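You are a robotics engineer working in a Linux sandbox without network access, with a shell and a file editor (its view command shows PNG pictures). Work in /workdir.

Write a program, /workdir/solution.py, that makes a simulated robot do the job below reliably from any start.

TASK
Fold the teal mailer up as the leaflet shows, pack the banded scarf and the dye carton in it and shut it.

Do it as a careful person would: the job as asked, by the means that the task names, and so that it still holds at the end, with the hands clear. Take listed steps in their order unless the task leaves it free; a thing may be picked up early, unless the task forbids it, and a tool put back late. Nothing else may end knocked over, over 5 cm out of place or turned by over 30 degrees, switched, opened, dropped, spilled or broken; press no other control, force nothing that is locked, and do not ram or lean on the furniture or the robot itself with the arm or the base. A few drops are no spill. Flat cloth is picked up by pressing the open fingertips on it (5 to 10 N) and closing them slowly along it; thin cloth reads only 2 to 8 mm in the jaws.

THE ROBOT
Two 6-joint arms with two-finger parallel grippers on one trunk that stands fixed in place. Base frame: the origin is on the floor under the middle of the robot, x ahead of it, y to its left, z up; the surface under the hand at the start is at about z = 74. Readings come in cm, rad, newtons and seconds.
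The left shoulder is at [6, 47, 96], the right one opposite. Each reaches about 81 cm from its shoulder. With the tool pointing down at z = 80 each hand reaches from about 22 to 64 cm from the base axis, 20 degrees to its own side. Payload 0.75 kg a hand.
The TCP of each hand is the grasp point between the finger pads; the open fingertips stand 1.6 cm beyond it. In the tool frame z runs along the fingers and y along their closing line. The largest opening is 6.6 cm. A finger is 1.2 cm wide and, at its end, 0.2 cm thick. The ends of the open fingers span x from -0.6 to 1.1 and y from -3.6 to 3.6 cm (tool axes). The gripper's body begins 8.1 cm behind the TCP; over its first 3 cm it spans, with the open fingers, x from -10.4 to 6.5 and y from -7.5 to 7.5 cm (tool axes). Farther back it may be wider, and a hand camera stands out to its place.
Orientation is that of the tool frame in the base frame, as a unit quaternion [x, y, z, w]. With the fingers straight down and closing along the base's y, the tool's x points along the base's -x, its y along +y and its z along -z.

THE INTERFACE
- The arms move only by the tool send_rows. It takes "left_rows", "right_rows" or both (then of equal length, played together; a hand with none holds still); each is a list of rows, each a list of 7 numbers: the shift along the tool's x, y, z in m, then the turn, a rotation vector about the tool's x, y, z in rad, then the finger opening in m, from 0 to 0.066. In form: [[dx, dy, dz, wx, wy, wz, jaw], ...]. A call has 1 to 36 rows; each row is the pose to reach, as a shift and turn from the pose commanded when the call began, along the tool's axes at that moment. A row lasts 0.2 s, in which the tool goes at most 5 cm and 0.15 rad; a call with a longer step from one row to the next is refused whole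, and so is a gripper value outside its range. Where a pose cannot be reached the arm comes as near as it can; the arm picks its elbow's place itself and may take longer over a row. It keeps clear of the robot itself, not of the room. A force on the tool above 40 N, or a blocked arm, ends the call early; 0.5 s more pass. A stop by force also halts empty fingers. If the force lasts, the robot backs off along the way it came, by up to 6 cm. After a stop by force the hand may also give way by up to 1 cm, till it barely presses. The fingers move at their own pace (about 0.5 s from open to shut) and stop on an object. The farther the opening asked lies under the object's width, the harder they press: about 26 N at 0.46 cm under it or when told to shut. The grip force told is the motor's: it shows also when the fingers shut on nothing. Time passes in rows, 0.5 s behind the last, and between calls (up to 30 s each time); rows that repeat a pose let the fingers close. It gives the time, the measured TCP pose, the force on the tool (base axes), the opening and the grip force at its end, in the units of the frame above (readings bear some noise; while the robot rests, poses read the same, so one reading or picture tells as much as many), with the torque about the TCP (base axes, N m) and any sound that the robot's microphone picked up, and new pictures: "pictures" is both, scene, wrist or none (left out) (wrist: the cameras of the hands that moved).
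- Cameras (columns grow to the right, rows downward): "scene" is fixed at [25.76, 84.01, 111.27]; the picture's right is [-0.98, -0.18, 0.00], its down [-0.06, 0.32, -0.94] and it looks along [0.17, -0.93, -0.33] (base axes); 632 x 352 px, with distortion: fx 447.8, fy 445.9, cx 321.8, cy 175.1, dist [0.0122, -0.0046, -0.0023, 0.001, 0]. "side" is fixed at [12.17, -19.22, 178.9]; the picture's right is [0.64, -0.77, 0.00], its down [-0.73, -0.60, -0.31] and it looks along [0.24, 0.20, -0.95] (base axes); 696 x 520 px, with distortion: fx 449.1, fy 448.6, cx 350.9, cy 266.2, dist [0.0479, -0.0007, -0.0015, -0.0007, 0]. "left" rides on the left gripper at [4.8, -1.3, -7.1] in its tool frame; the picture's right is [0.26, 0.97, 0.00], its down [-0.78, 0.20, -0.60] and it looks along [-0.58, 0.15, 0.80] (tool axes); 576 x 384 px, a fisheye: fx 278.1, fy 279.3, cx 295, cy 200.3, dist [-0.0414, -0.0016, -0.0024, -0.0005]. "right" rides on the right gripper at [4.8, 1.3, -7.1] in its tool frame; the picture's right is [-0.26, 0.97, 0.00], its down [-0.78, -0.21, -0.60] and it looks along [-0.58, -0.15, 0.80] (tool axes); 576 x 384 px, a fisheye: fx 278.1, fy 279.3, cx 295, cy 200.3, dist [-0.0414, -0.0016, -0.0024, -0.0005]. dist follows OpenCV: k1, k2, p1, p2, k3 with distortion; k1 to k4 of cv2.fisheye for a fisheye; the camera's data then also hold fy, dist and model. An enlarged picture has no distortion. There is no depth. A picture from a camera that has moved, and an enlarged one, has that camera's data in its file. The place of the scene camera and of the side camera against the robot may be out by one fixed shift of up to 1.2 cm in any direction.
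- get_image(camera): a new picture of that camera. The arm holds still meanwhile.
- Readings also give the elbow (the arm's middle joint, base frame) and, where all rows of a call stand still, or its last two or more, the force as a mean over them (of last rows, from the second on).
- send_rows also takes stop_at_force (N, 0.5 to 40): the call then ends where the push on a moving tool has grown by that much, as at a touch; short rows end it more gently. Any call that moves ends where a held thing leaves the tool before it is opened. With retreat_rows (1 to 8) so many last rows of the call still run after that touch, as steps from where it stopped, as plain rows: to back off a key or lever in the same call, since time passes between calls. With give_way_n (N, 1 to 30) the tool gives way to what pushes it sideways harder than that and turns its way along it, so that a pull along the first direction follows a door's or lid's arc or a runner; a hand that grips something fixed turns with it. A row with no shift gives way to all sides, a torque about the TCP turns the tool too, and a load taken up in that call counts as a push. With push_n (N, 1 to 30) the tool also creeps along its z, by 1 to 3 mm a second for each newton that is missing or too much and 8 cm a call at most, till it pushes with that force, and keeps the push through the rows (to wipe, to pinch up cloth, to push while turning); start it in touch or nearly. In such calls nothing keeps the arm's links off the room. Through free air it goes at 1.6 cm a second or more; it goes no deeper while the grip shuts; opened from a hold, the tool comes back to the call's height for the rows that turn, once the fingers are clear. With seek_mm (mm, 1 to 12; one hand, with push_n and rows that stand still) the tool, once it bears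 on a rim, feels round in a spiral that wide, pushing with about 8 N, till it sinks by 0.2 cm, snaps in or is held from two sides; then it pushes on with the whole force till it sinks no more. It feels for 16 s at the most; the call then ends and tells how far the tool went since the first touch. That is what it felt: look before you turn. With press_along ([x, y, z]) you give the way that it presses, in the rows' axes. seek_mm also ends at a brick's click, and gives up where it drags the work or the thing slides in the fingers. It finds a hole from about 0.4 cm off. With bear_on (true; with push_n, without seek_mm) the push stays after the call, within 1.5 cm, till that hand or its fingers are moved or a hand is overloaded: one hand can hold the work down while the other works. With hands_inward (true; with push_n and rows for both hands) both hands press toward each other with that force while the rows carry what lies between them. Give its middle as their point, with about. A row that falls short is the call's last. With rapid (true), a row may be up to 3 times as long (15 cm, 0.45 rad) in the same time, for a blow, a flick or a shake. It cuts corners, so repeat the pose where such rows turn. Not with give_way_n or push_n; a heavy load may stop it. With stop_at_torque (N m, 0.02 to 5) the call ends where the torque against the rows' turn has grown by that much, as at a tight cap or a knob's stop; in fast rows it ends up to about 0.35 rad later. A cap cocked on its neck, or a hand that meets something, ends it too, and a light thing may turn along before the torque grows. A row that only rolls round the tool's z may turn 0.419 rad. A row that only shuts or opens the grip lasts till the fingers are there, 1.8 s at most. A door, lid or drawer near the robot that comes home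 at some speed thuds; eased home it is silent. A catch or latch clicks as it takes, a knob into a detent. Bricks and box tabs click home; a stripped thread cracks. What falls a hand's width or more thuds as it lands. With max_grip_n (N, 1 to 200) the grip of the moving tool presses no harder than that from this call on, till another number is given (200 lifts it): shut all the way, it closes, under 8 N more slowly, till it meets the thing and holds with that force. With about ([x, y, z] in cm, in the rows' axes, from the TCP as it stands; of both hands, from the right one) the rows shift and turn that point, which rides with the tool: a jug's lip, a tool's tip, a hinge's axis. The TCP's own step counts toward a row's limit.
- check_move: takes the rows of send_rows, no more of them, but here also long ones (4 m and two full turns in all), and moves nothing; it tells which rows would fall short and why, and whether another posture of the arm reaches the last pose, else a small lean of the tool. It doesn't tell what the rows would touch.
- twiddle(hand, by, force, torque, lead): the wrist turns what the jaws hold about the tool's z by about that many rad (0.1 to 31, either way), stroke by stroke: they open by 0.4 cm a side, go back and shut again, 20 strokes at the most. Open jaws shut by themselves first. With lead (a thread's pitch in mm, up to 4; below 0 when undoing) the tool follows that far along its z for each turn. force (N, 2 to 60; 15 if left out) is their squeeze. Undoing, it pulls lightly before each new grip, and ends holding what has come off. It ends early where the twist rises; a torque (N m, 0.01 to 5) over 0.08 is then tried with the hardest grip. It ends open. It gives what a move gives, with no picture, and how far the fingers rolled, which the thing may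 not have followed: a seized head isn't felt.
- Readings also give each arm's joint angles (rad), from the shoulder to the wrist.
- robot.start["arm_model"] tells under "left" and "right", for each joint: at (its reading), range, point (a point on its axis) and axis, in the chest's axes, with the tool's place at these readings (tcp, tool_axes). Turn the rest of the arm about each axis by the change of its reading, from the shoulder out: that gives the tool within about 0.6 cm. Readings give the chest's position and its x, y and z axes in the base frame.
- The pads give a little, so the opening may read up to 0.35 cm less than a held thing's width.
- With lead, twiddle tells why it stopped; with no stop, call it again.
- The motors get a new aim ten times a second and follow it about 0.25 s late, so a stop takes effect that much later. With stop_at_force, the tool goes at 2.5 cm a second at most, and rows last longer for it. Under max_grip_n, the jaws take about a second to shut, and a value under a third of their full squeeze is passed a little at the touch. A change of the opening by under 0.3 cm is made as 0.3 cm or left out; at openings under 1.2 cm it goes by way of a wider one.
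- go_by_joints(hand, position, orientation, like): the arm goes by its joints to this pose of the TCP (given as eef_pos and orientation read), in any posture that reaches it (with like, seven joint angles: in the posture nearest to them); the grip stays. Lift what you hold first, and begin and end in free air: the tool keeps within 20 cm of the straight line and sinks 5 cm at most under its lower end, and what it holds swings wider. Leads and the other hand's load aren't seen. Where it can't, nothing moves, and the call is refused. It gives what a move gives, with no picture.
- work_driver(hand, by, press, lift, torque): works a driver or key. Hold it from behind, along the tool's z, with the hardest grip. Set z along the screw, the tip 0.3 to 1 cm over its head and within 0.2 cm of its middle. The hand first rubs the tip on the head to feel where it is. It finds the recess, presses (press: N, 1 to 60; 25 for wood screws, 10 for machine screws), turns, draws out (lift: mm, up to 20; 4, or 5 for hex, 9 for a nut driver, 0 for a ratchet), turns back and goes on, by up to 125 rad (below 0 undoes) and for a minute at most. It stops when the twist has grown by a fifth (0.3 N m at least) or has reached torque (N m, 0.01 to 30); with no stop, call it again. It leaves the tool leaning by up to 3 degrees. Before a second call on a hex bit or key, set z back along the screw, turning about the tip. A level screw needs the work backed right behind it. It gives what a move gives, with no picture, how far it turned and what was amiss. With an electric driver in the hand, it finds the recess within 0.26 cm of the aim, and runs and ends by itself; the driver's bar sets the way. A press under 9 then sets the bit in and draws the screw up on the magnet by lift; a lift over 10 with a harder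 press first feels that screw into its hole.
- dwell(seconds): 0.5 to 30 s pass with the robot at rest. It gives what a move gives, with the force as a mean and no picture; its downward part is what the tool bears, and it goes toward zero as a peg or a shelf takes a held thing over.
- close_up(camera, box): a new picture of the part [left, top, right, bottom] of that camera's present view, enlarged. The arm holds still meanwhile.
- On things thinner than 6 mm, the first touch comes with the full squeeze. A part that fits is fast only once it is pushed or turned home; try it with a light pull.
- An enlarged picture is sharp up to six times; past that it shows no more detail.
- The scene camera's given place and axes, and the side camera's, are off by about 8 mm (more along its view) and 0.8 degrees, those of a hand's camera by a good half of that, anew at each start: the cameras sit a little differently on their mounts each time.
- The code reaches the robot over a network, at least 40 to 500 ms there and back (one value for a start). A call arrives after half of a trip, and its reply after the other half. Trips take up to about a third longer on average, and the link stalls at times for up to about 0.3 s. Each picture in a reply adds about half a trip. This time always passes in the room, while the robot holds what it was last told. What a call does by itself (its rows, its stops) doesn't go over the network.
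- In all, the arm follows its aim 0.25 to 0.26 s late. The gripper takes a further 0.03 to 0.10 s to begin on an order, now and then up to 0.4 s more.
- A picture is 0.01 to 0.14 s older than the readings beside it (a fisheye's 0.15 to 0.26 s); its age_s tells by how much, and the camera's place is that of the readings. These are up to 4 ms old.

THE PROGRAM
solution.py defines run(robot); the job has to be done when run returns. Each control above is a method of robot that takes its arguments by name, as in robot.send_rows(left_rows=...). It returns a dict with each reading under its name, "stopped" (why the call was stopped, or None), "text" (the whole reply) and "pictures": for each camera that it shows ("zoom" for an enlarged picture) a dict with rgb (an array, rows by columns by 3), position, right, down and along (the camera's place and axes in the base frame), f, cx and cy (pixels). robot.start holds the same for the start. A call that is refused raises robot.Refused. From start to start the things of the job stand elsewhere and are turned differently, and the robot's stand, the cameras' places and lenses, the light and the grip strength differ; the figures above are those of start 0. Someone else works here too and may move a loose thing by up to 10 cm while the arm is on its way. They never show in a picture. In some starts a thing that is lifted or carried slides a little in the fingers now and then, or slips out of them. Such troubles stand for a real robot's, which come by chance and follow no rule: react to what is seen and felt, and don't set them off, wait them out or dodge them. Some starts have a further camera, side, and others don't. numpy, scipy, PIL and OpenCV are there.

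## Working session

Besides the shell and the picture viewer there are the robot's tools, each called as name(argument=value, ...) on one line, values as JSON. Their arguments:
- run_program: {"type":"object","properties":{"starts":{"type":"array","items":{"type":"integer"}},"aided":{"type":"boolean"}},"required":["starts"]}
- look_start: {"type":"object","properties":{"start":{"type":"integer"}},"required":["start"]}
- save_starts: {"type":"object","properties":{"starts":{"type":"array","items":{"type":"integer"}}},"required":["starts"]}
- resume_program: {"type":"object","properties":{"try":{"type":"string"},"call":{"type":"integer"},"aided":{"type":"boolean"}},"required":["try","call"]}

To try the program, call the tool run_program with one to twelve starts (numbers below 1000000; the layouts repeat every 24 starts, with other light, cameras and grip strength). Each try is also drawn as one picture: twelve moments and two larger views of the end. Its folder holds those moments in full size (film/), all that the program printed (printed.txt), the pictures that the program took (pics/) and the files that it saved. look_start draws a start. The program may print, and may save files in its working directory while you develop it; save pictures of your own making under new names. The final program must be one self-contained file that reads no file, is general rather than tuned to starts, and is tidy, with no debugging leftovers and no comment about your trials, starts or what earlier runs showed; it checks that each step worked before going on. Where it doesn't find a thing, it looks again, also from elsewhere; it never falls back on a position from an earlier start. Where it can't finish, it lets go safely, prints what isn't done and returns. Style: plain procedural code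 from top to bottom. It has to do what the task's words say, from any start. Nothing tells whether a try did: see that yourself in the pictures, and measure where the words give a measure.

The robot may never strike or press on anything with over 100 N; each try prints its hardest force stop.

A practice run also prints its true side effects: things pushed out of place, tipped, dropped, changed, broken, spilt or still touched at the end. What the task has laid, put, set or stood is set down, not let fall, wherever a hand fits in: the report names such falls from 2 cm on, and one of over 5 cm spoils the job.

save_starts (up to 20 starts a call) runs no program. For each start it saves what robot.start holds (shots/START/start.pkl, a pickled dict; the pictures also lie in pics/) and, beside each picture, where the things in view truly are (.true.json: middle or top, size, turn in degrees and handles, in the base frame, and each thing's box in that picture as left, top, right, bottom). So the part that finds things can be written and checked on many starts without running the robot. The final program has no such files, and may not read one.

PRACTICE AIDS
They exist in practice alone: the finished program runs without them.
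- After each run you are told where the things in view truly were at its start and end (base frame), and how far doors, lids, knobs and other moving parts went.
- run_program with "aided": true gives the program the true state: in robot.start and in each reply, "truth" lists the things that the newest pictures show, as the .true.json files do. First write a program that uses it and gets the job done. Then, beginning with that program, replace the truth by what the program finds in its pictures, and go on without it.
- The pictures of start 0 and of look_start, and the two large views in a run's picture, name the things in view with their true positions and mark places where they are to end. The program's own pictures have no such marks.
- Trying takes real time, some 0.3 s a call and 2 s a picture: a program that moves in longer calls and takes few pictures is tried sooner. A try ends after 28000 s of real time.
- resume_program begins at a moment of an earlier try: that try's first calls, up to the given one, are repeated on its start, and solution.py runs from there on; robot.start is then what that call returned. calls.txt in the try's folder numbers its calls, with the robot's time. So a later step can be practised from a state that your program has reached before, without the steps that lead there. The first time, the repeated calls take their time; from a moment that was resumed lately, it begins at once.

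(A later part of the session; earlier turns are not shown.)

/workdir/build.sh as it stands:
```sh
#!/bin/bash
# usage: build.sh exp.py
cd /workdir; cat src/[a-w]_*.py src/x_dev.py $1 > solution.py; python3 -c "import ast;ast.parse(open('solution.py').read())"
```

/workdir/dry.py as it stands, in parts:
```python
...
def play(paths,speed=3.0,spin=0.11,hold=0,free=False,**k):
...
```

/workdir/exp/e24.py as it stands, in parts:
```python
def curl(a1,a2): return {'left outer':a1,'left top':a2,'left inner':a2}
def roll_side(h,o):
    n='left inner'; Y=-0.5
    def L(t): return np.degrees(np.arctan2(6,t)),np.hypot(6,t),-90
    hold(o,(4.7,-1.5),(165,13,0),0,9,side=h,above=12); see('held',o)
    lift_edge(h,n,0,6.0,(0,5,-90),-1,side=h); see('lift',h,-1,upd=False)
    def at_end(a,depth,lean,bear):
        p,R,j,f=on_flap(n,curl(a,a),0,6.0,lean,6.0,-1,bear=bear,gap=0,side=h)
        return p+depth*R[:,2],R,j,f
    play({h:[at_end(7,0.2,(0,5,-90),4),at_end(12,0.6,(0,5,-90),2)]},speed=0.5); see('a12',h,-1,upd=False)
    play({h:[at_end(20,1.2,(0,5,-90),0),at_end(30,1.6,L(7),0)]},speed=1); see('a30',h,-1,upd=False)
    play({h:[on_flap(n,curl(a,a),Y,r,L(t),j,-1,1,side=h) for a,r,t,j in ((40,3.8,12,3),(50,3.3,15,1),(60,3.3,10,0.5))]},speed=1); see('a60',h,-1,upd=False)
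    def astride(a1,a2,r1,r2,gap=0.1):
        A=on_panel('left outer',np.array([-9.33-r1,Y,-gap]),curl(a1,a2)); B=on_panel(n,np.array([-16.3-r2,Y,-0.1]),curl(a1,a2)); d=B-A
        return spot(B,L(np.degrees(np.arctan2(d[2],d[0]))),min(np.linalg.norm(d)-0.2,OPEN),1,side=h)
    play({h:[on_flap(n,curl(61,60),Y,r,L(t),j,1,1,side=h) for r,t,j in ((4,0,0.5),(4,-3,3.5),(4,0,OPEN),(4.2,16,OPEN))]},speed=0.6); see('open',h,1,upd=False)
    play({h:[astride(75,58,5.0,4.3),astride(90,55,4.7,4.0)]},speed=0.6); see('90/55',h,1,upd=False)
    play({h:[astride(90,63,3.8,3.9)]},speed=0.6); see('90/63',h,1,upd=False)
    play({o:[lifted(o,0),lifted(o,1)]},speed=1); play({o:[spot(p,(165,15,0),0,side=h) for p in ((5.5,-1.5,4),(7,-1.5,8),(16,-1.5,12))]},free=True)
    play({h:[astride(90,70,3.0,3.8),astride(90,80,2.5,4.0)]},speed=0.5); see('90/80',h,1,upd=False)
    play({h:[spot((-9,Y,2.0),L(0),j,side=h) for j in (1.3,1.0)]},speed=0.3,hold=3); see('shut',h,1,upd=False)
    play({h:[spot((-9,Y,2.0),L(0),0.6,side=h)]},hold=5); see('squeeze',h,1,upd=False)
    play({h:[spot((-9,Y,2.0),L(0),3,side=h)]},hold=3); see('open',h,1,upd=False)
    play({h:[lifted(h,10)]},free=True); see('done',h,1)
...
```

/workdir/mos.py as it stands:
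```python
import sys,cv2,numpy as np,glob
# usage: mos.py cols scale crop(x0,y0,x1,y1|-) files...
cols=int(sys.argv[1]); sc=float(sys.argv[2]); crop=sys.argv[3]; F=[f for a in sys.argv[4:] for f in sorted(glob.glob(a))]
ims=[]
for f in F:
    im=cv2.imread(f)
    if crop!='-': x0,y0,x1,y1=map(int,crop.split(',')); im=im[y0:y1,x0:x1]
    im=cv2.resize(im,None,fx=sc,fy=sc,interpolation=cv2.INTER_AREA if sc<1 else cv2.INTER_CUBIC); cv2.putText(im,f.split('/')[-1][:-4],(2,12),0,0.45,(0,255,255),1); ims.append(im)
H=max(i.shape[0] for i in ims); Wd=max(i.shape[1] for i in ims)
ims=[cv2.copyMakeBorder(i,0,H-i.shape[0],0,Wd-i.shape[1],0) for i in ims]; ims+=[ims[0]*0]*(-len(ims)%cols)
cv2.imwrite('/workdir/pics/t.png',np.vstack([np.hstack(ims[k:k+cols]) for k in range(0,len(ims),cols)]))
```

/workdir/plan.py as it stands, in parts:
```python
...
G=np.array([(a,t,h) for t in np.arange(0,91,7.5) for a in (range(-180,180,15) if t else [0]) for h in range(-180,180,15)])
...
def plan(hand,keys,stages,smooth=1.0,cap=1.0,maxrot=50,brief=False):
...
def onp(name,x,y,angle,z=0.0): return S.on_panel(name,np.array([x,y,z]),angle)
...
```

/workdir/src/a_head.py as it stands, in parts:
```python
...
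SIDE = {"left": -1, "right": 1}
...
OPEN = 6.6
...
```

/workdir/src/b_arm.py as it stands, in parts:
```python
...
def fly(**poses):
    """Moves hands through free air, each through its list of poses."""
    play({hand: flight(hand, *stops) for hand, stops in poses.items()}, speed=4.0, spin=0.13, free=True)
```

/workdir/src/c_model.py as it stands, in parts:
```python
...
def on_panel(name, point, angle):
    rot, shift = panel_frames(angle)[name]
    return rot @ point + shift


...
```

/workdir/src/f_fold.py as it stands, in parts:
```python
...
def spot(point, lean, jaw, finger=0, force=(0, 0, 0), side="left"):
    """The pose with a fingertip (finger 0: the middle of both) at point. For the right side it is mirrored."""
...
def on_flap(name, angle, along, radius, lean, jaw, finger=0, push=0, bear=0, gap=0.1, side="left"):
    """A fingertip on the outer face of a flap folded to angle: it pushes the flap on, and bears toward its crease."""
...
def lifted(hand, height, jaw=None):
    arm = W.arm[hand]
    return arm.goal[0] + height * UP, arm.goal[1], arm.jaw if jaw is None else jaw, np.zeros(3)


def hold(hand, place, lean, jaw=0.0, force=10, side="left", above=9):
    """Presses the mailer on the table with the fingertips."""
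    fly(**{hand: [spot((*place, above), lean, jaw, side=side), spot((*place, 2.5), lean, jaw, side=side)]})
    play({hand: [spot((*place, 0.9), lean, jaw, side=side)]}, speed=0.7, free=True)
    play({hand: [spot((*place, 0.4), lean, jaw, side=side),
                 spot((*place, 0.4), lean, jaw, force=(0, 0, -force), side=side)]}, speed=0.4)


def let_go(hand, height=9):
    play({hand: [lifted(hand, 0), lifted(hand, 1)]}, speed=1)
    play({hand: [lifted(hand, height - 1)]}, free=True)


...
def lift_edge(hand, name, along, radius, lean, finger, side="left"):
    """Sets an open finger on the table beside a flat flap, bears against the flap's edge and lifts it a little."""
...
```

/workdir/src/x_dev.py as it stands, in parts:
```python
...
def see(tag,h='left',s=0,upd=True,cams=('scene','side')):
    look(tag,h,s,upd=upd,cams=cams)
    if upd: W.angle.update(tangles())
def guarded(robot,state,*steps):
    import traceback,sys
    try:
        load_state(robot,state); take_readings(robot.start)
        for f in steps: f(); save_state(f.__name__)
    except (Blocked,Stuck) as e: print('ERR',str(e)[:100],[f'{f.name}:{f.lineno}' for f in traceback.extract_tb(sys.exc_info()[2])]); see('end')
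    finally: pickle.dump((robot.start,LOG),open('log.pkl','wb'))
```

```bash
cd /workdir; python3 - <<'E'
s=open('exp/e24.py').read()
a=s.index("    def at_end"); b=s.index("    def astride")
s=s[:a]+"""    def at_end(a1,a2,depth,tilt,bear,out=0):
        p,R,j,f=on_flap(n,curl(a1,a2),0,6.0+out,(0,tilt,-90),6.0,-1,bear=bear,gap=0,side=h)
        return p+depth*R[:,2],R,j,f
    play({h:[at_end(1,11,0,5,5),at_end(2,19,0,5,4)]},speed=0.5); see('a1',h,S,upd=False)
    play({h:[at_end(2,19,0,5,0,0.5),at_end(2,15,0,5,0,1.5),spot((-23.4,0,1.5),(0,18,-90),6.0,-1,side=h)]},speed=1)
    play({h:[spot((-23.2,0,0.4),(0,18,-90),6.0,-1,side=h)]},speed=0.6,free=True); see('rest',h,S,upd=False)
    play({h:[spot((-22.1,0,0.4),(0,18,-90),6.0,-1,(3,0,0),side=h),at_end(2,13,0.8,18,3),at_end(7,22,0.9,18,2)]},speed=0.5); see('a2',h,S,upd=False)
    play({h:[at_end(15,32,1.2,18,1),at_end(25,40,1.6,18,0)]},speed=1); see('a3',h,S,upd=False)
    play({h:[on_flap(n,curl(a,b),Y,r,L(t),j,-1,1,side=h) for a,b,r,t,j in ((38,47,3.8,15,3),(50,53,3.3,15,1),(60,60,3.3,10,0.5))]},speed=1); see('a60',h,S,upd=False)
"""+s[b:]
s=s.replace("n='left inner'; Y=-0.5","n='left inner'; Y=-0.5; S=SIDE[h]").replace("see('lift',h,-1","see('lift',h,S").replace(",h,1,upd",",h,-S,upd")
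open('exp/e24.py','w').write(s)
E
./build.sh exp/e24.py; python3 dry.py
```

```text
guarded:635 rside:666 roll_side:642 hold:473 :: l f+/lfe -0.1
bite 3
guarded:635 rside:666 roll_side:659 :: l HAND 3.6
guarded:635 rside:666 roll_side:659 :: l HAND 3.8
time 60
```

resume_program(try="040_start7", call=193, aided=true)

```text
start 7: the program ran to its end; ended at 344 s after 56 calls; force stops 0; side effects: none; picture: runs/042_start7/film.png
truly, at the start (base frame, cm): teal mailer middle [35.8, 9.8, 74.1], turned -86.0 degrees; banded scarf middle [40.0, -25.9, 75.8], turned 88.0 degrees; teal mailer inside top [36.2, 9.9, 74.3], turned -86.0 degrees; dye carton middle [49.9, -26.9, 75.8], turned 79.0 degrees; teal mailer left outer wall middle [34.9, 22.3, 74.1], turned to -0.0 degrees (shut 90.0, open 0.0); teal mailer left back ear middle [43.6, 21.9, 74.1], turned to 0.0 degrees (shut 90.0, open 0.0); teal mailer back wall middle [44.6, 10.5, 74.1], turned to -0.0 degrees (shut 90.0, open 0.0); teal mailer left wall top middle [34.6, 25.8, 74.1], turned to 0.0 degrees (shut 90.0, open 0.0); teal mailer left front ear middle [26.3, 20.6, 74.1], turned to -0.0 degrees (shut 90.0, open 0.0); teal mailer front wall middle [27.1, 9.2, 74.1], turned to 0.0 degrees (shut 90.0, open 0.0); teal mailer left inner wall middle [34.4, 29.2, 74.1], turned to 0.0 degrees (shut 90.0, open 0.0); teal mailer left lid wing middle [52.5, 21.6, 74.1], turned to 0.0 degrees (shut 90.0, open 0.0); teal mailer lid middle [53.2, 11.1, 74.1], turned to -0.0 degrees (shut 90.0, open 0.0); goods board middle [45.0, -26.4, 74.4], turned 84.0 degrees; teal mailer right back ear middle [45.3, -1.0, 74.1], turned to 0.0 degrees (shut 90.0, open 0.0); teal mailer right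 outer wall middle [36.7, -2.6, 74.1], turned to -0.0 degrees (shut 90.0, open 0.0)
truly, at the end (base frame, cm): teal mailer middle [36.4, 9.9, 74.1], turned -85.0 degrees; banded scarf middle [40.0, -25.9, 75.8], turned 88.0 degrees; teal mailer inside top [36.8, 9.9, 74.3], turned -85.0 degrees; dye carton middle [49.9, -26.9, 75.8], turned 79.0 degrees; teal mailer right front ear middle [32.6, 0.6, 77.9], turned to 89.6 degrees (shut 90.0, open 0.0); teal mailer right back ear middle [42.0, 1.5, 78.0], turned to 94.3 degrees (shut 90.0, open 0.0); teal mailer left front ear middle [31.1, 18.9, 77.9], turned to 80.2 degrees (shut 90.0, open 0.0); teal mailer right lid wing middle [48.5, 0.3, 84.5], turned to -0.0 degrees (shut 90.0, open 0.0); teal mailer left wall top middle [35.1, 25.8, 74.2], turned to -1.0 degrees (shut 90.0, open 0.0); teal mailer right outer wall middle [37.4, -2.6, 74.2], turned to 0.1 degrees (shut 90.0, open 0.0); teal mailer left inner wall middle [34.8, 29.2, 74.2], turned to 0.9 degrees (shut 90.0, open 0.0); teal mailer left back ear middle [40.5, 19.3, 78.0], turned to 88.9 degrees (shut 90.0, open 0.0); teal mailer left outer wall middle [35.4, 22.4, 74.2], turned to 0.1 degrees (shut 90.0, open 0.0); teal mailer front wall middle [29.5, 9.3, 77.0], turned to 67.6 degrees (shut 90.0, open 0.0); teal mailer right wall top middle [37.6, -6.0, 74.2], turned to 3.2 degrees (shut 90.0, open 0.0); teal mailer left lid wing middle [46.8, 21.3, 84.5], turned to -0.7 degrees (shut 90.0, open 0.0)
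truly, parts that move: teal mailer left outer wall turns from 90 (shut) to 0 (open) degrees: -0 at the start, -0 to 0.1 on the way, 0.1 at the end; teal mailer left back ear turns from 90 (shut) to 0 (open) degrees: 0 at the start, 0 to 88.9 on the way, 88.9 at the end; teal mailer back wall turns from 90 (shut) to 0 (open) degrees: -0 at the start, -0 to 61.1 on the way, 61.1 at the end; teal mailer left wall top turns from 90 (shut) to 0 (open) degrees: 0 at the start, -1 to 0 on the way, -1 at the end; teal mailer left front ear turns from 90 (shut) to 0 (open) degrees: -0 at the start, -0 to 95.2 on the way, 80.2 at the end; teal mailer front wall turns from 90 (shut) to 0 (open) degrees: 0 at the start, 0 to 67.6 on the way, 67.6 at the end; teal mailer left inner wall turns from 90 (shut) to 0 (open) degrees: 0 at the start, 0 to 1.2 on the way, 0.9 at the end; teal mailer left lid wing turns from 90 (shut) to 0 (open) degrees: 0 at the start, -0.7 to 0 on the way, -0.7 at the end
  TEXT taken
[293] held gf 25.9 l:tip [-4.8 -1.8  0.3] F [ 1. -0. 24.] g 0.0 back=61 front=67 lbe=89 lfe=81 rfe=97 | M [ 0.1 -0. ] yaw -0  
bite 4.0
[302] lift gf 4.0 r:tip [22.3  0.1  1. ] F [10.  1. -8.] g 6.01 back=61 front=67 lbe=89 lfe=81 rbe=94 rfe=97 ri=2 ro=2 rt=2 | M [0. 0.] yaw -0  
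[305] a1 gf 2.8 r:tip [21.4  0.1  3.8] F [ 7.  1. -6.] g 5.95 back=61 front=67 lbe=89 lfe=81 rbe=94 rfe=97 ri=15 rt=18 | M [0. 0.] yaw -0  
[309] rest gf 0.1 r:tip [23.1  0.1  0.2] F [ 6. -6.  4.] g 5.89 back=61 front=67 lbe=89 lfe=81 rbe=94 rfe=97 rt=2 | M [0. 0.] yaw -0  
[313] a2 gf 2.6 r:tip [20.2  0.1  4.9] F [ 9. -4. -1.] g 5.95 back=61 front=67 lbe=89 lfe=81 rbe=94 rfe=97 ri=33 rt=17 | M [-0.1  0.1] yaw 1  
[316] a3 gf 0.0 r:tip [13.4 -0.   7.6] F [ 12. -11.   1.] g 5.89 back=61 front=67 lbe=89 lfe=81 rbe=94 rfe=97 ri=24 rt=3 | M [-0.1  0.1] yaw 1  
[319] a60 gf 0.0 r:tip [ 9.1 -0.8  6. ] F [ 14. -10.   1.] g 0.53 back=61 front=67 lbe=89 lfe=81 rbe=94 rfe=97 ri=24 rt=3 | M [-0.1  0.1] yaw 1  
[322] open gf 0.0 r:tip [ 7.9 -0.6  6. ] F [-12.  10.  -4.] g 6.6 back=61 front=67 lbe=89 lfe=81 rbe=94 rfe=97 ri=24 rt=3 | M [-0.1  0.1] yaw 1  
[325] 90/55 gf 0.0 r:tip [ 5.  -0.6  5.4] F [ 15. -10.   2.] g 4.62 back=61 front=67 lbe=89 lfe=81 rbe=94 rfe=97 ri=24 rt=3 | M [-0.1  0.1] yaw 1  
[327] 90/63 gf 0.0 r:tip [ 5.3 -0.5  4.8] F [-4.  3.  4.] g 4.0 back=61 front=67 lbe=89 lfe=81 rbe=94 rfe=97 ri=24 rt=3 | M [-0.1  0.1] yaw 1  
[332] 90/80 gf 0.0 r:tip [ 7.1 -0.5  2.7] F [ 15. -11.   2.] g 2.33 back=61 front=67 lbe=89 lfe=80 rbe=94 rfe=97 ri=24 rt=3 | M [-0.1  0.1] yaw 1  
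[335] shut gf 0.0 r:tip [ 8.4 -0.6  1.8] F [ 15. -10.   2.] g 1.02 back=61 front=68 lbe=89 lfe=80 rbe=94 rfe=91 ri=24 rt=3 | M [-0.1  0.1] yaw 1  
[338] squeeze gf 0.0 r:tip [ 8.7 -0.5  1.8] F [ 6. -3.  4.] g 0.62 back=61 front=68 lbe=89 lfe=80 rbe=94 rfe=90 ri=24 rt=3 | M [-0.1  0.1] yaw 1  
[341] open gf 0.0 r:tip [ 7.4 -0.6  1.7] F [ 4. -2. -0.] g 3.04 back=61 front=68 lbe=89 lfe=80 rbe=94 rfe=90 ri=24 rt=3 | M [-0.1  0.1] yaw 1  
[343] done gf 0.0 r:tip [10.7 -0.6 11.5] F [ 0. -1. -6.] g 3.04 back=61 front=68 lbe=89 lfe=80 rbe=94 rfe=90 rt=3 | M [-0.1  0.1] yaw 1  
STATE rside clock 342.9
```

```bash
cd /workdir; python3 - <<'E'
s=open('exp/e24.py').read()
a=s.index("    play({h:[at_end(1,11"); b=s.index("    play({h:[on_flap(n,curl(a,b)")
s=s[:a]+"""    play({h:[at_end(0,13,0,8,5),at_end(0,22,0,14,4),at_end(0,31,0,18,4)]},speed=0.5); see('a1',h,S,upd=False)
    play({h:[at_end(0,29,0,18,0,0.5),at_end(0,22,0,18,0,1.6),spot((-23.2,0,1.5),(0,18,-90),6.0,-1,side=h)]},speed=1)
    play({h:[spot((-22.6,0,0.5),(0,18,-90),6.0,-1,side=h)]},speed=0.6,free=True); see('rest',h,S,upd=False)
    play({h:[spot((-21.4,0,0.5),(0,18,-90),6.0,-1,side=h),at_end(0,18,1.8,18,1),at_end(7,27,1.8,18,1)]},speed=0.5); see('a2',h,S,upd=False)
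    play({h:[at_end(15,34,1.8,18,1),at_end(25,40,1.8,18,0)]},speed=1); see('a3',h,S,upd=False)
"""+s[b:]
open('exp/e24.py','w').write(s)
E
./build.sh exp/e24.py; python3 dry.py
```

```text
guarded:635 rside:666 roll_side:642 hold:473 :: l f+/lfe -0.1
bite 3
guarded:635 rside:666 roll_side:659 :: l HAND 3.6
guarded:635 rside:666 roll_side:659 :: l HAND 3.8
time 62
```

resume_program(try="040_start7", call=193, aided=true)

```text
start 7: the program ran to its end; ended at 345 s after 56 calls; force stops 0; side effects: none; picture: runs/043_start7/film.png
truly, at the start (base frame, cm): teal mailer middle [35.8, 9.8, 74.1], turned -86.0 degrees; banded scarf middle [40.0, -25.9, 75.8], turned 88.0 degrees; teal mailer inside top [36.2, 9.9, 74.3], turned -86.0 degrees; dye carton middle [49.9, -26.9, 75.8], turned 79.0 degrees; teal mailer left outer wall middle [34.9, 22.3, 74.1], turned to -0.0 degrees (shut 90.0, open 0.0); teal mailer left back ear middle [43.6, 21.9, 74.1], turned to 0.0 degrees (shut 90.0, open 0.0); teal mailer back wall middle [44.6, 10.5, 74.1], turned to -0.0 degrees (shut 90.0, open 0.0); teal mailer left wall top middle [34.6, 25.8, 74.1], turned to 0.0 degrees (shut 90.0, open 0.0); teal mailer left front ear middle [26.3, 20.6, 74.1], turned to -0.0 degrees (shut 90.0, open 0.0); teal mailer front wall middle [27.1, 9.2, 74.1], turned to 0.0 degrees (shut 90.0, open 0.0); teal mailer left inner wall middle [34.4, 29.2, 74.1], turned to 0.0 degrees (shut 90.0, open 0.0); teal mailer left lid wing middle [52.5, 21.6, 74.1], turned to 0.0 degrees (shut 90.0, open 0.0); teal mailer lid middle [53.2, 11.1, 74.1], turned to -0.0 degrees (shut 90.0, open 0.0); goods board middle [45.0, -26.4, 74.4], turned 84.0 degrees; teal mailer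 right back ear middle [45.3, -1.0, 74.1], turned to 0.0 degrees (shut 90.0, open 0.0); teal mailer right outer wall middle [36.7, -2.6, 74.1], turned to -0.0 degrees (shut 90.0, open 0.0)
truly, at the end (base frame, cm): teal mailer middle [36.3, 10.0, 74.1], turned -86.0 degrees; banded scarf middle [40.0, -25.9, 75.8], turned 88.0 degrees; teal mailer inside top [36.7, 10.0, 74.3], turned -86.0 degrees; dye carton middle [49.9, -26.9, 75.8], turned 79.0 degrees; teal mailer right front ear middle [32.5, 0.7, 77.9], turned to 90.1 degrees (shut 90.0, open 0.0); teal mailer right back ear middle [41.9, 1.6, 78.0], turned to 94.3 degrees (shut 90.0, open 0.0); teal mailer right inner wall middle [37.6, -7.0, 79.0], turned to 55.0 degrees (shut 90.0, open 0.0); teal mailer left front ear middle [31.1, 18.9, 77.9], turned to 81.8 degrees (shut 90.0, open 0.0); teal mailer right outer wall middle [37.2, -2.4, 75.0], turned to 16.0 degrees (shut 90.0, open 0.0); teal mailer right lid wing middle [48.4, 0.3, 84.5], turned to -0.0 degrees (shut 90.0, open 0.0); teal mailer right wall top middle [37.5, -5.7, 76.0], turned to 0.1 degrees (shut 90.0, open 0.0); teal mailer left wall top middle [35.1, 25.9, 74.2], turned to -1.0 degrees (shut 90.0, open 0.0); teal mailer left inner wall middle [34.8, 29.3, 74.2], turned to 0.9 degrees (shut 90.0, open 0.0); teal mailer left outer wall middle [35.3, 22.4, 74.2], turned to 0.1 degrees (shut 90.0, open 0.0); teal mailer left back ear middle [40.5, 19.3, 78.0], turned to 88.9 degrees (shut 90.0, open 0.0); teal mailer front wall middle [29.5, 9.4, 77.0], turned to 67.3 degrees (shut 90.0, open 0.0)
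truly, parts that move: teal mailer left outer wall turns from 90 (shut) to 0 (open) degrees: -0 at the start, -0 to 0.1 on the way, 0.1 at the end; teal mailer left back ear turns from 90 (shut) to 0 (open) degrees: 0 at the start, 0 to 88.9 on the way, 88.9 at the end; teal mailer back wall turns from 90 (shut) to 0 (open) degrees: -0 at the start, -0 to 61 on the way, 61 at the end; teal mailer left wall top turns from 90 (shut) to 0 (open) degrees: 0 at the start, -1 to 0 on the way, -1 at the end; teal mailer left front ear turns from 90 (shut) to 0 (open) degrees: -0 at the start, -0 to 95.2 on the way, 81.8 at the end; teal mailer front wall turns from 90 (shut) to 0 (open) degrees: 0 at the start, 0 to 67.3 on the way, 67.3 at the end; teal mailer left inner wall turns from 90 (shut) to 0 (open) degrees: 0 at the start, 0 to 1.2 on the way, 0.9 at the end; teal mailer left lid wing turns from 90 (shut) to 0 (open) degrees: 0 at the start, -0.7 to 0 on the way, -0.7 at the end
  TEXT taken
[293] held gf 25.4 l:tip [-4.7 -1.8  0.3] F [-1. -1. 23.] g 0.0 back=61 front=67 lbe=89 lfe=83 rfe=97 | M [0. 0.] yaw -0  
bite 5.5
[302] lift gf 5.5 r:tip [22.3  0.1  0.8] F [ 6.  4. -8.] g 6.04 back=61 front=67 lbe=89 lfe=83 rbe=94 rfe=97 ro=2 | M [0. 0.] yaw -0  
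[306] a1 gf 1.3 r:tip [19.5  0.2  5.5] F [ 1.  3. -1.] g 5.92 back=61 front=67 lbe=89 lfe=83 rbe=94 rfe=97 ri=48 rt=13 | M [0. 0.] yaw -0  
[311] rest gf 0.1 r:tip [22.6 -0.2  0.3] F [ 7. -9.  3.] g 5.89 back=61 front=67 lbe=89 lfe=83 rbe=94 rfe=97 ri=20 | M [0. 0.] yaw -0  
[315] a2 gf 1.0 r:tip [18.9 -0.1  4.3] F [ 2. -1. -8.] g 5.89 back=61 front=67 lbe=89 lfe=83 rbe=94 rfe=97 ri=38 ro=10 rt=8 | M [0. 0.] yaw -0  
[317] a3 gf 1.1 r:tip [13.7  0.   7.4] F [ 14. -12.   1.] g 5.92 back=61 front=67 lbe=89 lfe=83 rbe=94 rfe=97 ri=70 ro=32 rt=14 | M [0. 0.] yaw -0  
[320] a60 gf 0.2 r:tip [ 9.2 -0.6  5.9] F [ 13. -10.   2.] g 0.47 back=61 front=67 lbe=89 lfe=83 rbe=94 rfe=97 ri=56 ro=16 | M [0. 0.] yaw -0  
[323] open gf 0.0 r:tip [ 7.9 -0.4  6. ] F [-12.  11.  -4.] g 6.6 back=61 front=67 lbe=89 lfe=83 rbe=94 rfe=97 ri=55 ro=16 | M [0. 0.] yaw -0  
[326] 90/55 gf 0.2 r:tip [ 5.  -0.6  5.5] F [14. -9.  1.] g 4.62 back=61 front=67 lbe=89 lfe=83 rbe=94 rfe=97 ri=55 ro=16 | M [0. 0.] yaw -0  
[328] 90/63 gf 0.1 r:tip [ 5.5 -0.5  4.5] F [1. 0. 4.] g 3.91 back=61 front=67 lbe=89 lfe=83 rbe=94 rfe=97 ri=55 ro=16 | M [0. 0.] yaw -0  
[334] 90/80 gf 0.1 r:tip [ 7.1 -0.5  2.6] F [ 15. -10.   3.] g 2.29 back=61 front=67 lbe=89 lfe=82 rbe=94 rfe=97 ri=55 ro=16 | M [-0.1  0. ] yaw -0  
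[337] shut gf 0.0 r:tip [ 8.5 -0.5  1.8] F [ 16. -10.   2.] g 0.96 back=61 front=67 lbe=89 lfe=82 rbe=94 rfe=91 ri=55 ro=16 | M [-0.1  0. ] yaw -0  
[339] squeeze gf 0.1 r:tip [ 8.5 -0.6  1.8] F [ 6. -4.  3.] g 0.68 back=61 front=67 lbe=89 lfe=82 rbe=94 rfe=90 ri=55 ro=16 | M [-0.1  0. ] yaw -0  
[342] open gf 0.1 r:tip [ 7.4 -0.6  1.8] F [ 4. -2.  0.] g 2.98 back=61 front=67 lbe=89 lfe=82 rbe=94 rfe=90 ri=55 ro=16 | M [-0.1  0. ] yaw -0  
[344] done gf 0.1 r:tip [10.7 -0.5 11.6] F [ 2.  0. -6.] g 2.98 back=61 front=67 lbe=89 lfe=82 rbe=94 rfe=90 ri=55 ro=16 | M [-0.1  0. ] yaw -0  
STATE rside clock 344.4
```

```bash
cd /workdir; cat > exp/e24.py <<'E'
def curl(a1,a2,a3): return {'left outer':a1,'left top':a2,'left inner':a3}
def roll_side(h,o):
    n='left inner'; Y=-0.5; S=SIDE[h]
    def L(t): return np.degrees(np.arctan2(6,t)),np.hypot(6,t),-90
    hold(o,(4.7,-1.5),(165,13,0),0,9,side=h,above=12); see('held',o)
    lift_edge(h,n,0,6.0,(0,5,-90),-1,side=h)
    def at_end(a,depth,lean,bear=0,out=0,jaw=6.0,s=-1):
        p,R,j,f=on_flap(n,curl(*a),0,6.0+out,lean,jaw,s,bear=bear,gap=0,side=h)
        return p+depth*R[:,2],R,j,f
    play({h:[at_end((0,a,b),0,(0,t,-90),f) for a,b,t,f in ((12,14,8,5),(13,32,14,4),(13,55,18,4))]},speed=0.5); see('a1',h,S,upd=False)
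    K=(0,20,-90)
    play({h:[at_end((0,13,52),0,K,0,0.5),at_end((0,10,40),0,K,0,1.6),spot((-23.3,0,3),K,6.0,-1,side=h)]},speed=1)
    play({h:[spot((-23.3,0,3),K,0,-1,side=h)]},hold=2)
    play({h:[spot((-22.8,0,0.7),K,0,1,side=h)]},speed=0.7,free=True); see('rest',h,-S,upd=False)
    play({h:[spot((-21.9,0,0.7),K,0,1,side=h),at_end((2,10,33),1.8,K,1,jaw=0,s=1),at_end((18,12,52),1.7,K,1,jaw=0,s=1)]},speed=0.6); see('a2',h,-S,upd=False)
    play({h:[on_flap(n,curl(*a),Y,4.3,L(18),j,1,1,side=h) for a,j in (((40,12,68),3),((62,13,80),6.4),((80,14,86),6.4))]},speed=0.8); see('a3',h,-S,upd=False)
    def astride(a,r1,r2,gap=0.1):
        A=on_panel('left outer',np.array([-9.33-r1,Y,-gap]),curl(*a)); B=on_panel(n,np.array([-16.3-r2,Y,-0.1]),curl(*a)); d=B-A
        return spot(B,L(np.degrees(np.arctan2(d[2],d[0]))),min(np.linalg.norm(d)-0.2,OPEN),1,side=h)
    play({h:[astride((90,20,95),4.0,4.3)]},speed=0.6); see('205',h,-S,upd=False)
    play({o:[lifted(o,0),lifted(o,1)]},speed=1); play({o:[spot(p,(165,15,0),0,side=h) for p in ((5.5,-1.5,4),(7,-1.5,8),(16,-1.5,12))]},free=True)
    play({h:[astride((90,40,95),3.0,4.3)]},speed=0.5); see('225',h,-S,upd=False)
    play({h:[astride((90,60,95),2.3,4.3)]},speed=0.5); see('245',h,-S,upd=False)
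    play({h:[spot((-9,Y,1.9),L(0),j,side=h) for j in (1.4,1.0)]},speed=0.3,hold=3); see('shut',h,1,upd=False)
    play({h:[spot((-9,Y,1.9),L(0),0.6,side=h)]},hold=5); see('squeeze',h,1,upd=False)
    play({h:[spot((-9,Y,1.9),L(0),3,side=h)]},hold=3); see('open',h,1,upd=False)
    play({h:[lifted(h,10)]},free=True); see('done',h,1)
def rside():
    let_go('left',12); fly(right=[spot((-22,0,12),(0,5,-90),6.0,-1,side='right')]); roll_side('right','left')
def run(robot): guarded(robot,'/workdir/runs/040_start7/rfe.state',rside)
E
./build.sh exp/e24.py; python3 dry.py
```

```text
guarded:635 rside:666 roll_side:642 hold:473 :: l f+/lfe -0.1
bite 3
guarded:635 rside:666 roll_side:650 :: r q6 -166.8
guarded:635 rside:666 roll_side:651 :: r q6 -169.0
guarded:635 rside:666 roll_side:652 :: r q6 -168.2
time 59
```

resume_program(try="040_start7", call=193, aided=true)

```text
start 7: the program ran to its end; ended at 329 s after 34 calls; force stops 0; side effects: order box right side is still touched; order box right inner is still touched; picture: runs/044_start7/film.png
truly, at the start (base frame, cm): teal mailer middle [35.8, 9.8, 74.1], turned -86.0 degrees; banded scarf middle [40.0, -25.9, 75.8], turned 88.0 degrees; teal mailer inside top [36.2, 9.9, 74.3], turned -86.0 degrees; dye carton middle [49.9, -26.9, 75.8], turned 79.0 degrees; teal mailer left outer wall middle [34.9, 22.3, 74.1], turned to -0.0 degrees (shut 90.0, open 0.0); teal mailer left back ear middle [43.6, 21.9, 74.1], turned to 0.0 degrees (shut 90.0, open 0.0); teal mailer back wall middle [44.6, 10.5, 74.1], turned to -0.0 degrees (shut 90.0, open 0.0); teal mailer left wall top middle [34.6, 25.8, 74.1], turned to 0.0 degrees (shut 90.0, open 0.0); teal mailer left front ear middle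 [26.3, 20.6, 74.1], turned to -0.0 degrees (shut 90.0, open 0.0); teal mailer front wall middle [27.1, 9.2, 74.1], turned to 0.0 degrees (shut 90.0, open 0.0); teal mailer left inner wall middle [34.4, 29.2, 74.1], turned to 0.0 degrees (shut 90.0, open 0.0); teal mailer left lid wing middle [52.5, 21.6, 74.1], turned to 0.0 degrees (shut 90.0, open 0.0); teal mailer lid middle [53.2, 11.1, 74.1], turned to -0.0 degrees (shut 90.0, open 0.0); goods board middle [45.0, -26.4, 74.4], turned 84.0 degrees; teal mailer right back ear middle [45.3, -1.0, 74.1], turned to 0.0 degrees (shut 90.0, open 0.0); teal mailer right outer wall middle [36.7, -2.6, 74.1], turned to -0.0 degrees (shut 90.0, open 0.0)
truly, at the end (base frame, cm): teal mailer middle [36.4, 10.3, 74.1], turned -85.0 degrees; banded scarf middle [40.0, -25.9, 75.8], turned 88.0 degrees; dye carton middle [49.9, -26.9, 75.8], turned 79.0 degrees; teal mailer right wall top middle [37.1, 1.8, 80.8], turned to 6.7 degrees (shut 90.0, open 0.0); teal mailer right inner wall middle [36.8, 4.8, 80.0], turned to 96.5 degrees (shut 90.0, open 0.0); teal mailer right outer wall middle [37.1, 1.3, 77.3], turned to 96.6 degrees (shut 90.0, open 0.0); teal mailer right front ear middle [32.4, 1.7, 77.9], turned to 107.4 degrees (shut 90.0, open 0.0); teal mailer right back ear middle [41.4, 3.0, 77.6], turned to 121.9 degrees (shut 90.0, open 0.0); teal mailer front wall middle [29.5, 9.7, 77.0], turned to 66.6 degrees (shut 90.0, open 0.0); teal mailer right lid wing middle [46.1, 0.5, 85.5], turned to -0.0 degrees (shut 90.0, open 0.0); teal mailer back wall middle [42.9, 10.8, 77.2], turned to 74.1 degrees (shut 90.0, open 0.0); teal mailer left front ear middle [31.0, 19.3, 77.9], turned to 79.2 degrees (shut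 90.0, open 0.0); teal mailer left lid wing middle [44.3, 21.5, 85.5], turned to -0.7 degrees (shut 90.0, open 0.0); teal mailer lid middle [45.2, 11.0, 85.5], turned to 0.4 degrees (shut 90.0, open 0.0); teal mailer left wall top middle [35.1, 26.2, 74.2], turned to -0.9 degrees (shut 90.0, open 0.0); teal mailer left back ear middle [39.7, 19.6, 77.7], turned to 88.8 degrees (shut 90.0, open 0.0)
truly, parts that move: teal mailer left outer wall turns from 90 (shut) to 0 (open) degrees: -0 at the start, -0 to 0.1 on the way, 0.1 at the end; teal mailer left back ear turns from 90 (shut) to 0 (open) degrees: 0 at the start, 0 to 88.9 on the way, 88.8 at the end; teal mailer back wall turns from 90 (shut) to 0 (open) degrees: -0 at the start, -0 to 74.3 on the way, 74.1 at the end; teal mailer left wall top turns from 90 (shut) to 0 (open) degrees: 0 at the start, -1 to 0 on the way, -0.9 at the end; teal mailer left front ear turns from 90 (shut) to 0 (open) degrees: -0 at the start, -0 to 95.2 on the way, 79.2 at the end; teal mailer front wall turns from 90 (shut) to 0 (open) degrees: 0 at the start, 0 to 67.1 on the way, 66.6 at the end; teal mailer left inner wall turns from 90 (shut) to 0 (open) degrees: 0 at the start, 0 to 1.2 on the way, 0.9 at the end; teal mailer left lid wing turns from 90 (shut) to 0 (open) degrees: 0 at the start, -0.7 to 0 on the way, -0.7 at the end
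  TEXT taken
[293] held gf 25.4 l:tip [-4.7 -1.8  0.3] F [ 1.  0. 25.] g 0.0 back=61 front=67 lbe=89 lfe=82 rfe=97 | M [0. 0.] yaw -0  
bite 5.0
[306] a1 gf 1.4 r:tip [19.2  0.3  5.6] F [ 7. -0.  1.] g 5.92 back=61 front=67 lbe=89 lfe=82 rbe=94 rfe=97 ri=53 rt=10 | M [0. 0.] yaw -0  
[312] rest gf 25.5 r:tip [22.8 -0.1  0.6] F [ 6. -8.  5.] g 0.0 back=61 front=67 lbe=89 lfe=82 rfe=97 ri=24 | M [0. 0.] yaw -0  
[316] a2 gf 26.0 r:tip [16.7  0.   6.3] F [ 4. -1. -7.] g 0.0 back=61 front=67 lbe=89 lfe=82 rbe=94 rfe=97 ri=60 ro=14 rt=12 | M [0. 0.] yaw 1  
[320] a3 gf 0.2 r:tip [ 6.3 -0.6  6.9] F [ 11. -10.   4.] g 6.39 back=61 front=67 lbe=89 lfe=82 rbe=100 rfe=97 ri=96 ro=75 rt=12 | M [0. 0.] yaw 1  
[322] 205 gf 3.4 r:tip [ 4.9 -0.5  6.1] F [ 13. -11.   8.] g 4.59 back=67 front=67 lbe=89 lfe=82 rbe=129 rfe=95 ri=98 ro=91 rt=8 | M [0. 0.] yaw 1  
  TEXT stopped in row 3 (right hand): the held thing left the tool; the commanded pose is now the measured one
ERR stopped in row 3 (right hand): the held thing left the tool; the commanded pose is now the measured  ['guarded:635', 'rside:666', 'roll_side:659', 'play:199']
[328] end gf 25.7 l:tip [-15.9  -1.9  12. ] F [1. 1. 0.] g 0.0 back=74 front=67 lfe=79 rbe=122 rfe=108 ri=96 ro=97 rt=7 | M [-0.4  0.1] yaw 1 STOP stopped in row 3 (right hand): the held thing left the tool; the commanded pose is now the
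```

```bash
cd /workdir; ls runs/044_start7/pics | tr '\n' ' '; python3 mos.py 3 3 190,110,360,250 $(ls runs/044_start7/pics/*scene.png | tail -4) ; cp pics/t.png pics/t1.png; python3 mos.py 4 3 330,260,470,400 $(ls runs/044_start7/pics/*side.png | tail -4); python3 -c "
import cv2,numpy as np
a=cv2.imread('pics/t1.png');b=cv2.imread('pics/t.png');a=np.hstack([a[:420],a[420:,:510]]);a=cv2.resize(a,(b.shape[1],int(420*b.shape[1]/a.shape[1])));cv2.imwrite('pics/t.png',np.vstack([a,b]))"
```

```text
234_side.json 234_side.png 242_scene.json 242_scene.png 243_side.json 243_side.png 249_scene.json 249_scene.png 250_side.json 250_side.png 254_scene.json 254_scene.png 255_side.json 255_side.png 257_scene.json 257_scene.png 258_side.json 258_side.png 260_scene.json 260_scene.png 261_side.json 261_side.png 263_scene.json 263_scene.png 264_side.json 264_side.png 268_scene.json 268_scene.png 269_side.json 269_side.png 
```

View /workdir/pics/t.png

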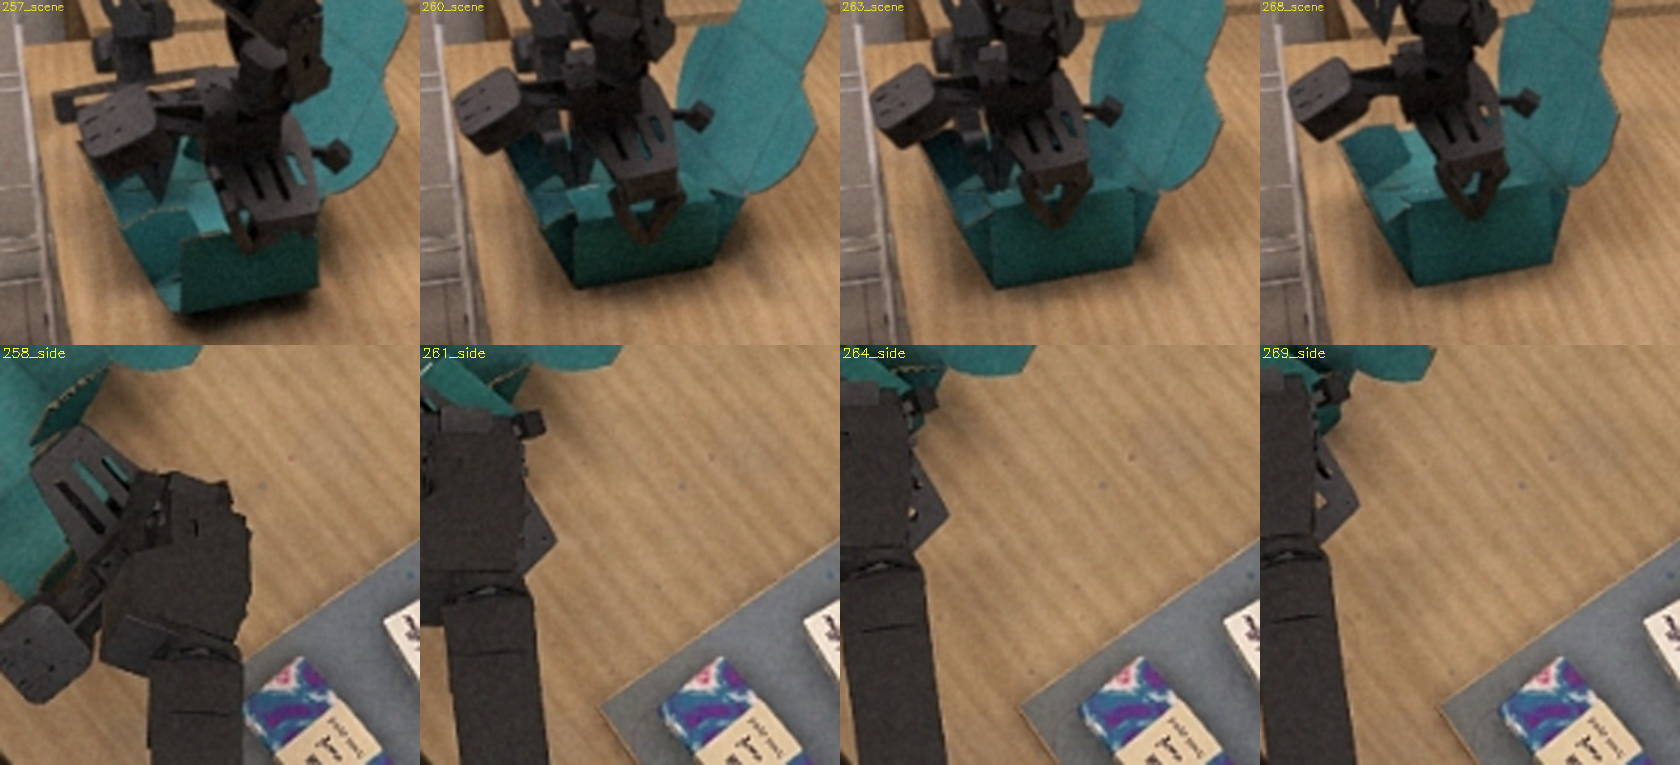

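```bash
cd /workdir; cat > p3.py <<'E'
from plan import *
ST=[(35,14,-90),(35,0,-85),(35,-10,-95),(35,-16,-90)]
A0=dict(front=84,back=84)
def keys(n,P):
    K=[]
    for a,Y,rr in P:
        w=n.split()[1]; ang={**A0,n:max(a,0)}
        p=onp(n,-9-rr,Y,{**ang,n:a},-0.2)
        K.append(dict(p=p,jaw=0,s=0,angle=ang,tag=str(a),both=True,cons=lambda R,G:(G[:,1]>10)&hc(R,G)))
    return K
for hc in (lambda R,G:G[:,2]>=0,):
  plan('left',keys('left back ear',[(15,7.4,4.5),(80,7.4,4.5),(120,7.4,4.4),(158,7.4,4.3)]),ST,cap=1.5)
  plan('left',keys('left back ear',[(15,7.8,4.5),(80,7.8,4.5),(120,7.8,4.4),(158,7.8,4.3)]),ST,cap=1.5)
A0['left back ear']=90
for hc in (lambda R,G:G[:,2]>=0,):
  plan('left',keys('left front ear',[(15,-7.4,4.5),(80,-7.4,4.5),(120,-7.4,4.4),(158,-7.4,4.3)]),ST,cap=1.5)
A0['left back ear']=0
plan('left',keys('left front ear',[(15,-7.4,4.5),(80,-7.4,4.5),(120,-7.4,4.4),(158,-7.4,4.3)]),ST,cap=1.5)
A0['left front ear']=90
plan('left',keys('left back ear',[(15,7.4,4.5),(80,7.4,4.5),(120,7.4,4.4),(158,7.4,4.3)]),ST,cap=1.5)
E
time python3 p3.py
```

```text
  15     p [-13.4   5.    2. ] lean(0.0, 52.5, 90.0) slack 0.9 rail/table q456 [ 77  54 -61] [100  43 -58] [ 83  43 -35] [ 88  35 -30]
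  80     p [-10.1   1.5   2.3] lean(0.0, 52.5, 90.0) slack 1.0 rail/li q456 [ 85  51 -65] [109  40 -61] [ 88  39 -37] [ 92  31 -30]
  120    p [-7.1  1.9  2.3] lean(0.0, 52.5, 90.0) slack 0.3 housing/lw q456 [ 89  50 -63] [109  38 -57] [ 86  38 -31] [ 85  30 -21]
  158    p [-5.1  3.9  2.1] lean(15.0, 52.5, 105.0) slack -0.5 housing/lw q456 [112  44 -68] [134  30 -66] [102  25 -33] [ 97  16 -19]
  15     p [-13.4   5.1   2.4] lean(15.0, 52.5, 105.0) slack 1.3 rail/table q456 [ 96  48 -68] [127  38 -69] [105  32 -44] [114  23 -43]
  80     p [-10.1   1.5   2.7] lean(15.0, 52.5, 105.0) slack 1.3 cam/lfe q456 [108  47 -74] [138  36 -73] [113  29 -48] [121  20 -46]
  120    p [-7.1  1.9  2.7] lean(15.0, 52.5, 105.0) slack 0.4 cam/lfe q456 [112  45 -72] [139  32 -70] [110  26 -42] [112  16 -35]
  158    p [-5.1  4.   2.5] lean(15.0, 52.5, 105.0) slack -0.5 housing/lw q456 [111  43 -68] [134  30 -65] [101  25 -32] [ 95  16 -18]
  15     p [-13.4  -5.    2. ] lean(-15.0, 52.5, 15.0) slack 1.4 cam/li q456 [  71   56 -132] [  98   47 -126] [  82   48 -105] [ 88  41 -99]
  80     p [-10.1  -1.5   2.3] lean(0.0, 45.0, 15.0) slack 1.8 rail/lw q456 [  86   43 -137] [ 106   31 -128] [  79   32 -101] [ 76  25 -87]
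  120    p [-7.1 -1.9  2.3] lean(0.0, 52.5, 30.0) slack 1.1 housing/lw q456 [  96   49 -130] [ 118   37 -123] [ 94  35 -98] [ 95  27 -88]
  158    p [-5.1 -3.9  2.1] lean(-15.0, 60.0, 15.0) slack 0.1 rail/lo q456 [  84   60 -131] [ 104   50 -122] [  88   51 -101] [ 90  43 -93]
  15     p [-13.4  -5.    2. ] lean(-15.0, 52.5, 15.0) slack 1.4 cam/li q456 [  71   56 -132] [  98   47 -126] [  82   48 -105] [ 88  41 -99]
  80     p [-10.1  -1.5   2.3] lean(0.0, 45.0, 15.0) slack 1.8 rail/lw q456 [  86   43 -137] [ 106   31 -128] [  79   32 -101] [ 76  25 -87]
  120    p [-7.1 -1.9  2.3] lean(0.0, 45.0, 30.0) slack 1.1 housing/lw q456 [  90   41 -121] [ 106   28 -109] [ 77  31 -80] [ 69  25 -62]
  158    p [-5.1 -3.9  2.1] lean(-15.0, 37.5, 15.0) slack -0.1 f-/lfe q456 [  68   40 -106] [ 69  31 -82] [ 51  42 -63] [ 43  41 -46]
  15     p [-13.4   5.    2. ] lean(15.0, 52.5, 105.0) slack 0.9 rail/table q456 [ 97  48 -69] [128  38 -70] [106  32 -45] [115  24 -44]
  80     p [-10.1   1.5   2.3] lean(15.0, 45.0, 105.0) slack 2.7 housing/lw q456 [103  38 -65] [128  25 -62] [ 92  22 -26] [84 14 -8]
  120    p [-7.1  1.9  2.3] lean(15.0, 52.5, 105.0) slack 0.9 rail/li q456 [113  45 -73] [139  33 -71] [111  26 -43] [113  17 -36]
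  158    p [-5.1  3.9  2.1] lean(15.0, 52.5, 105.0) slack -0.5 housing/lw q456 [112  44 -68] [134  30 -66] [102  25 -33] [ 97  16 -19]
real	0m4.208s
user	0m4.390s
sys	0m0.211s
```

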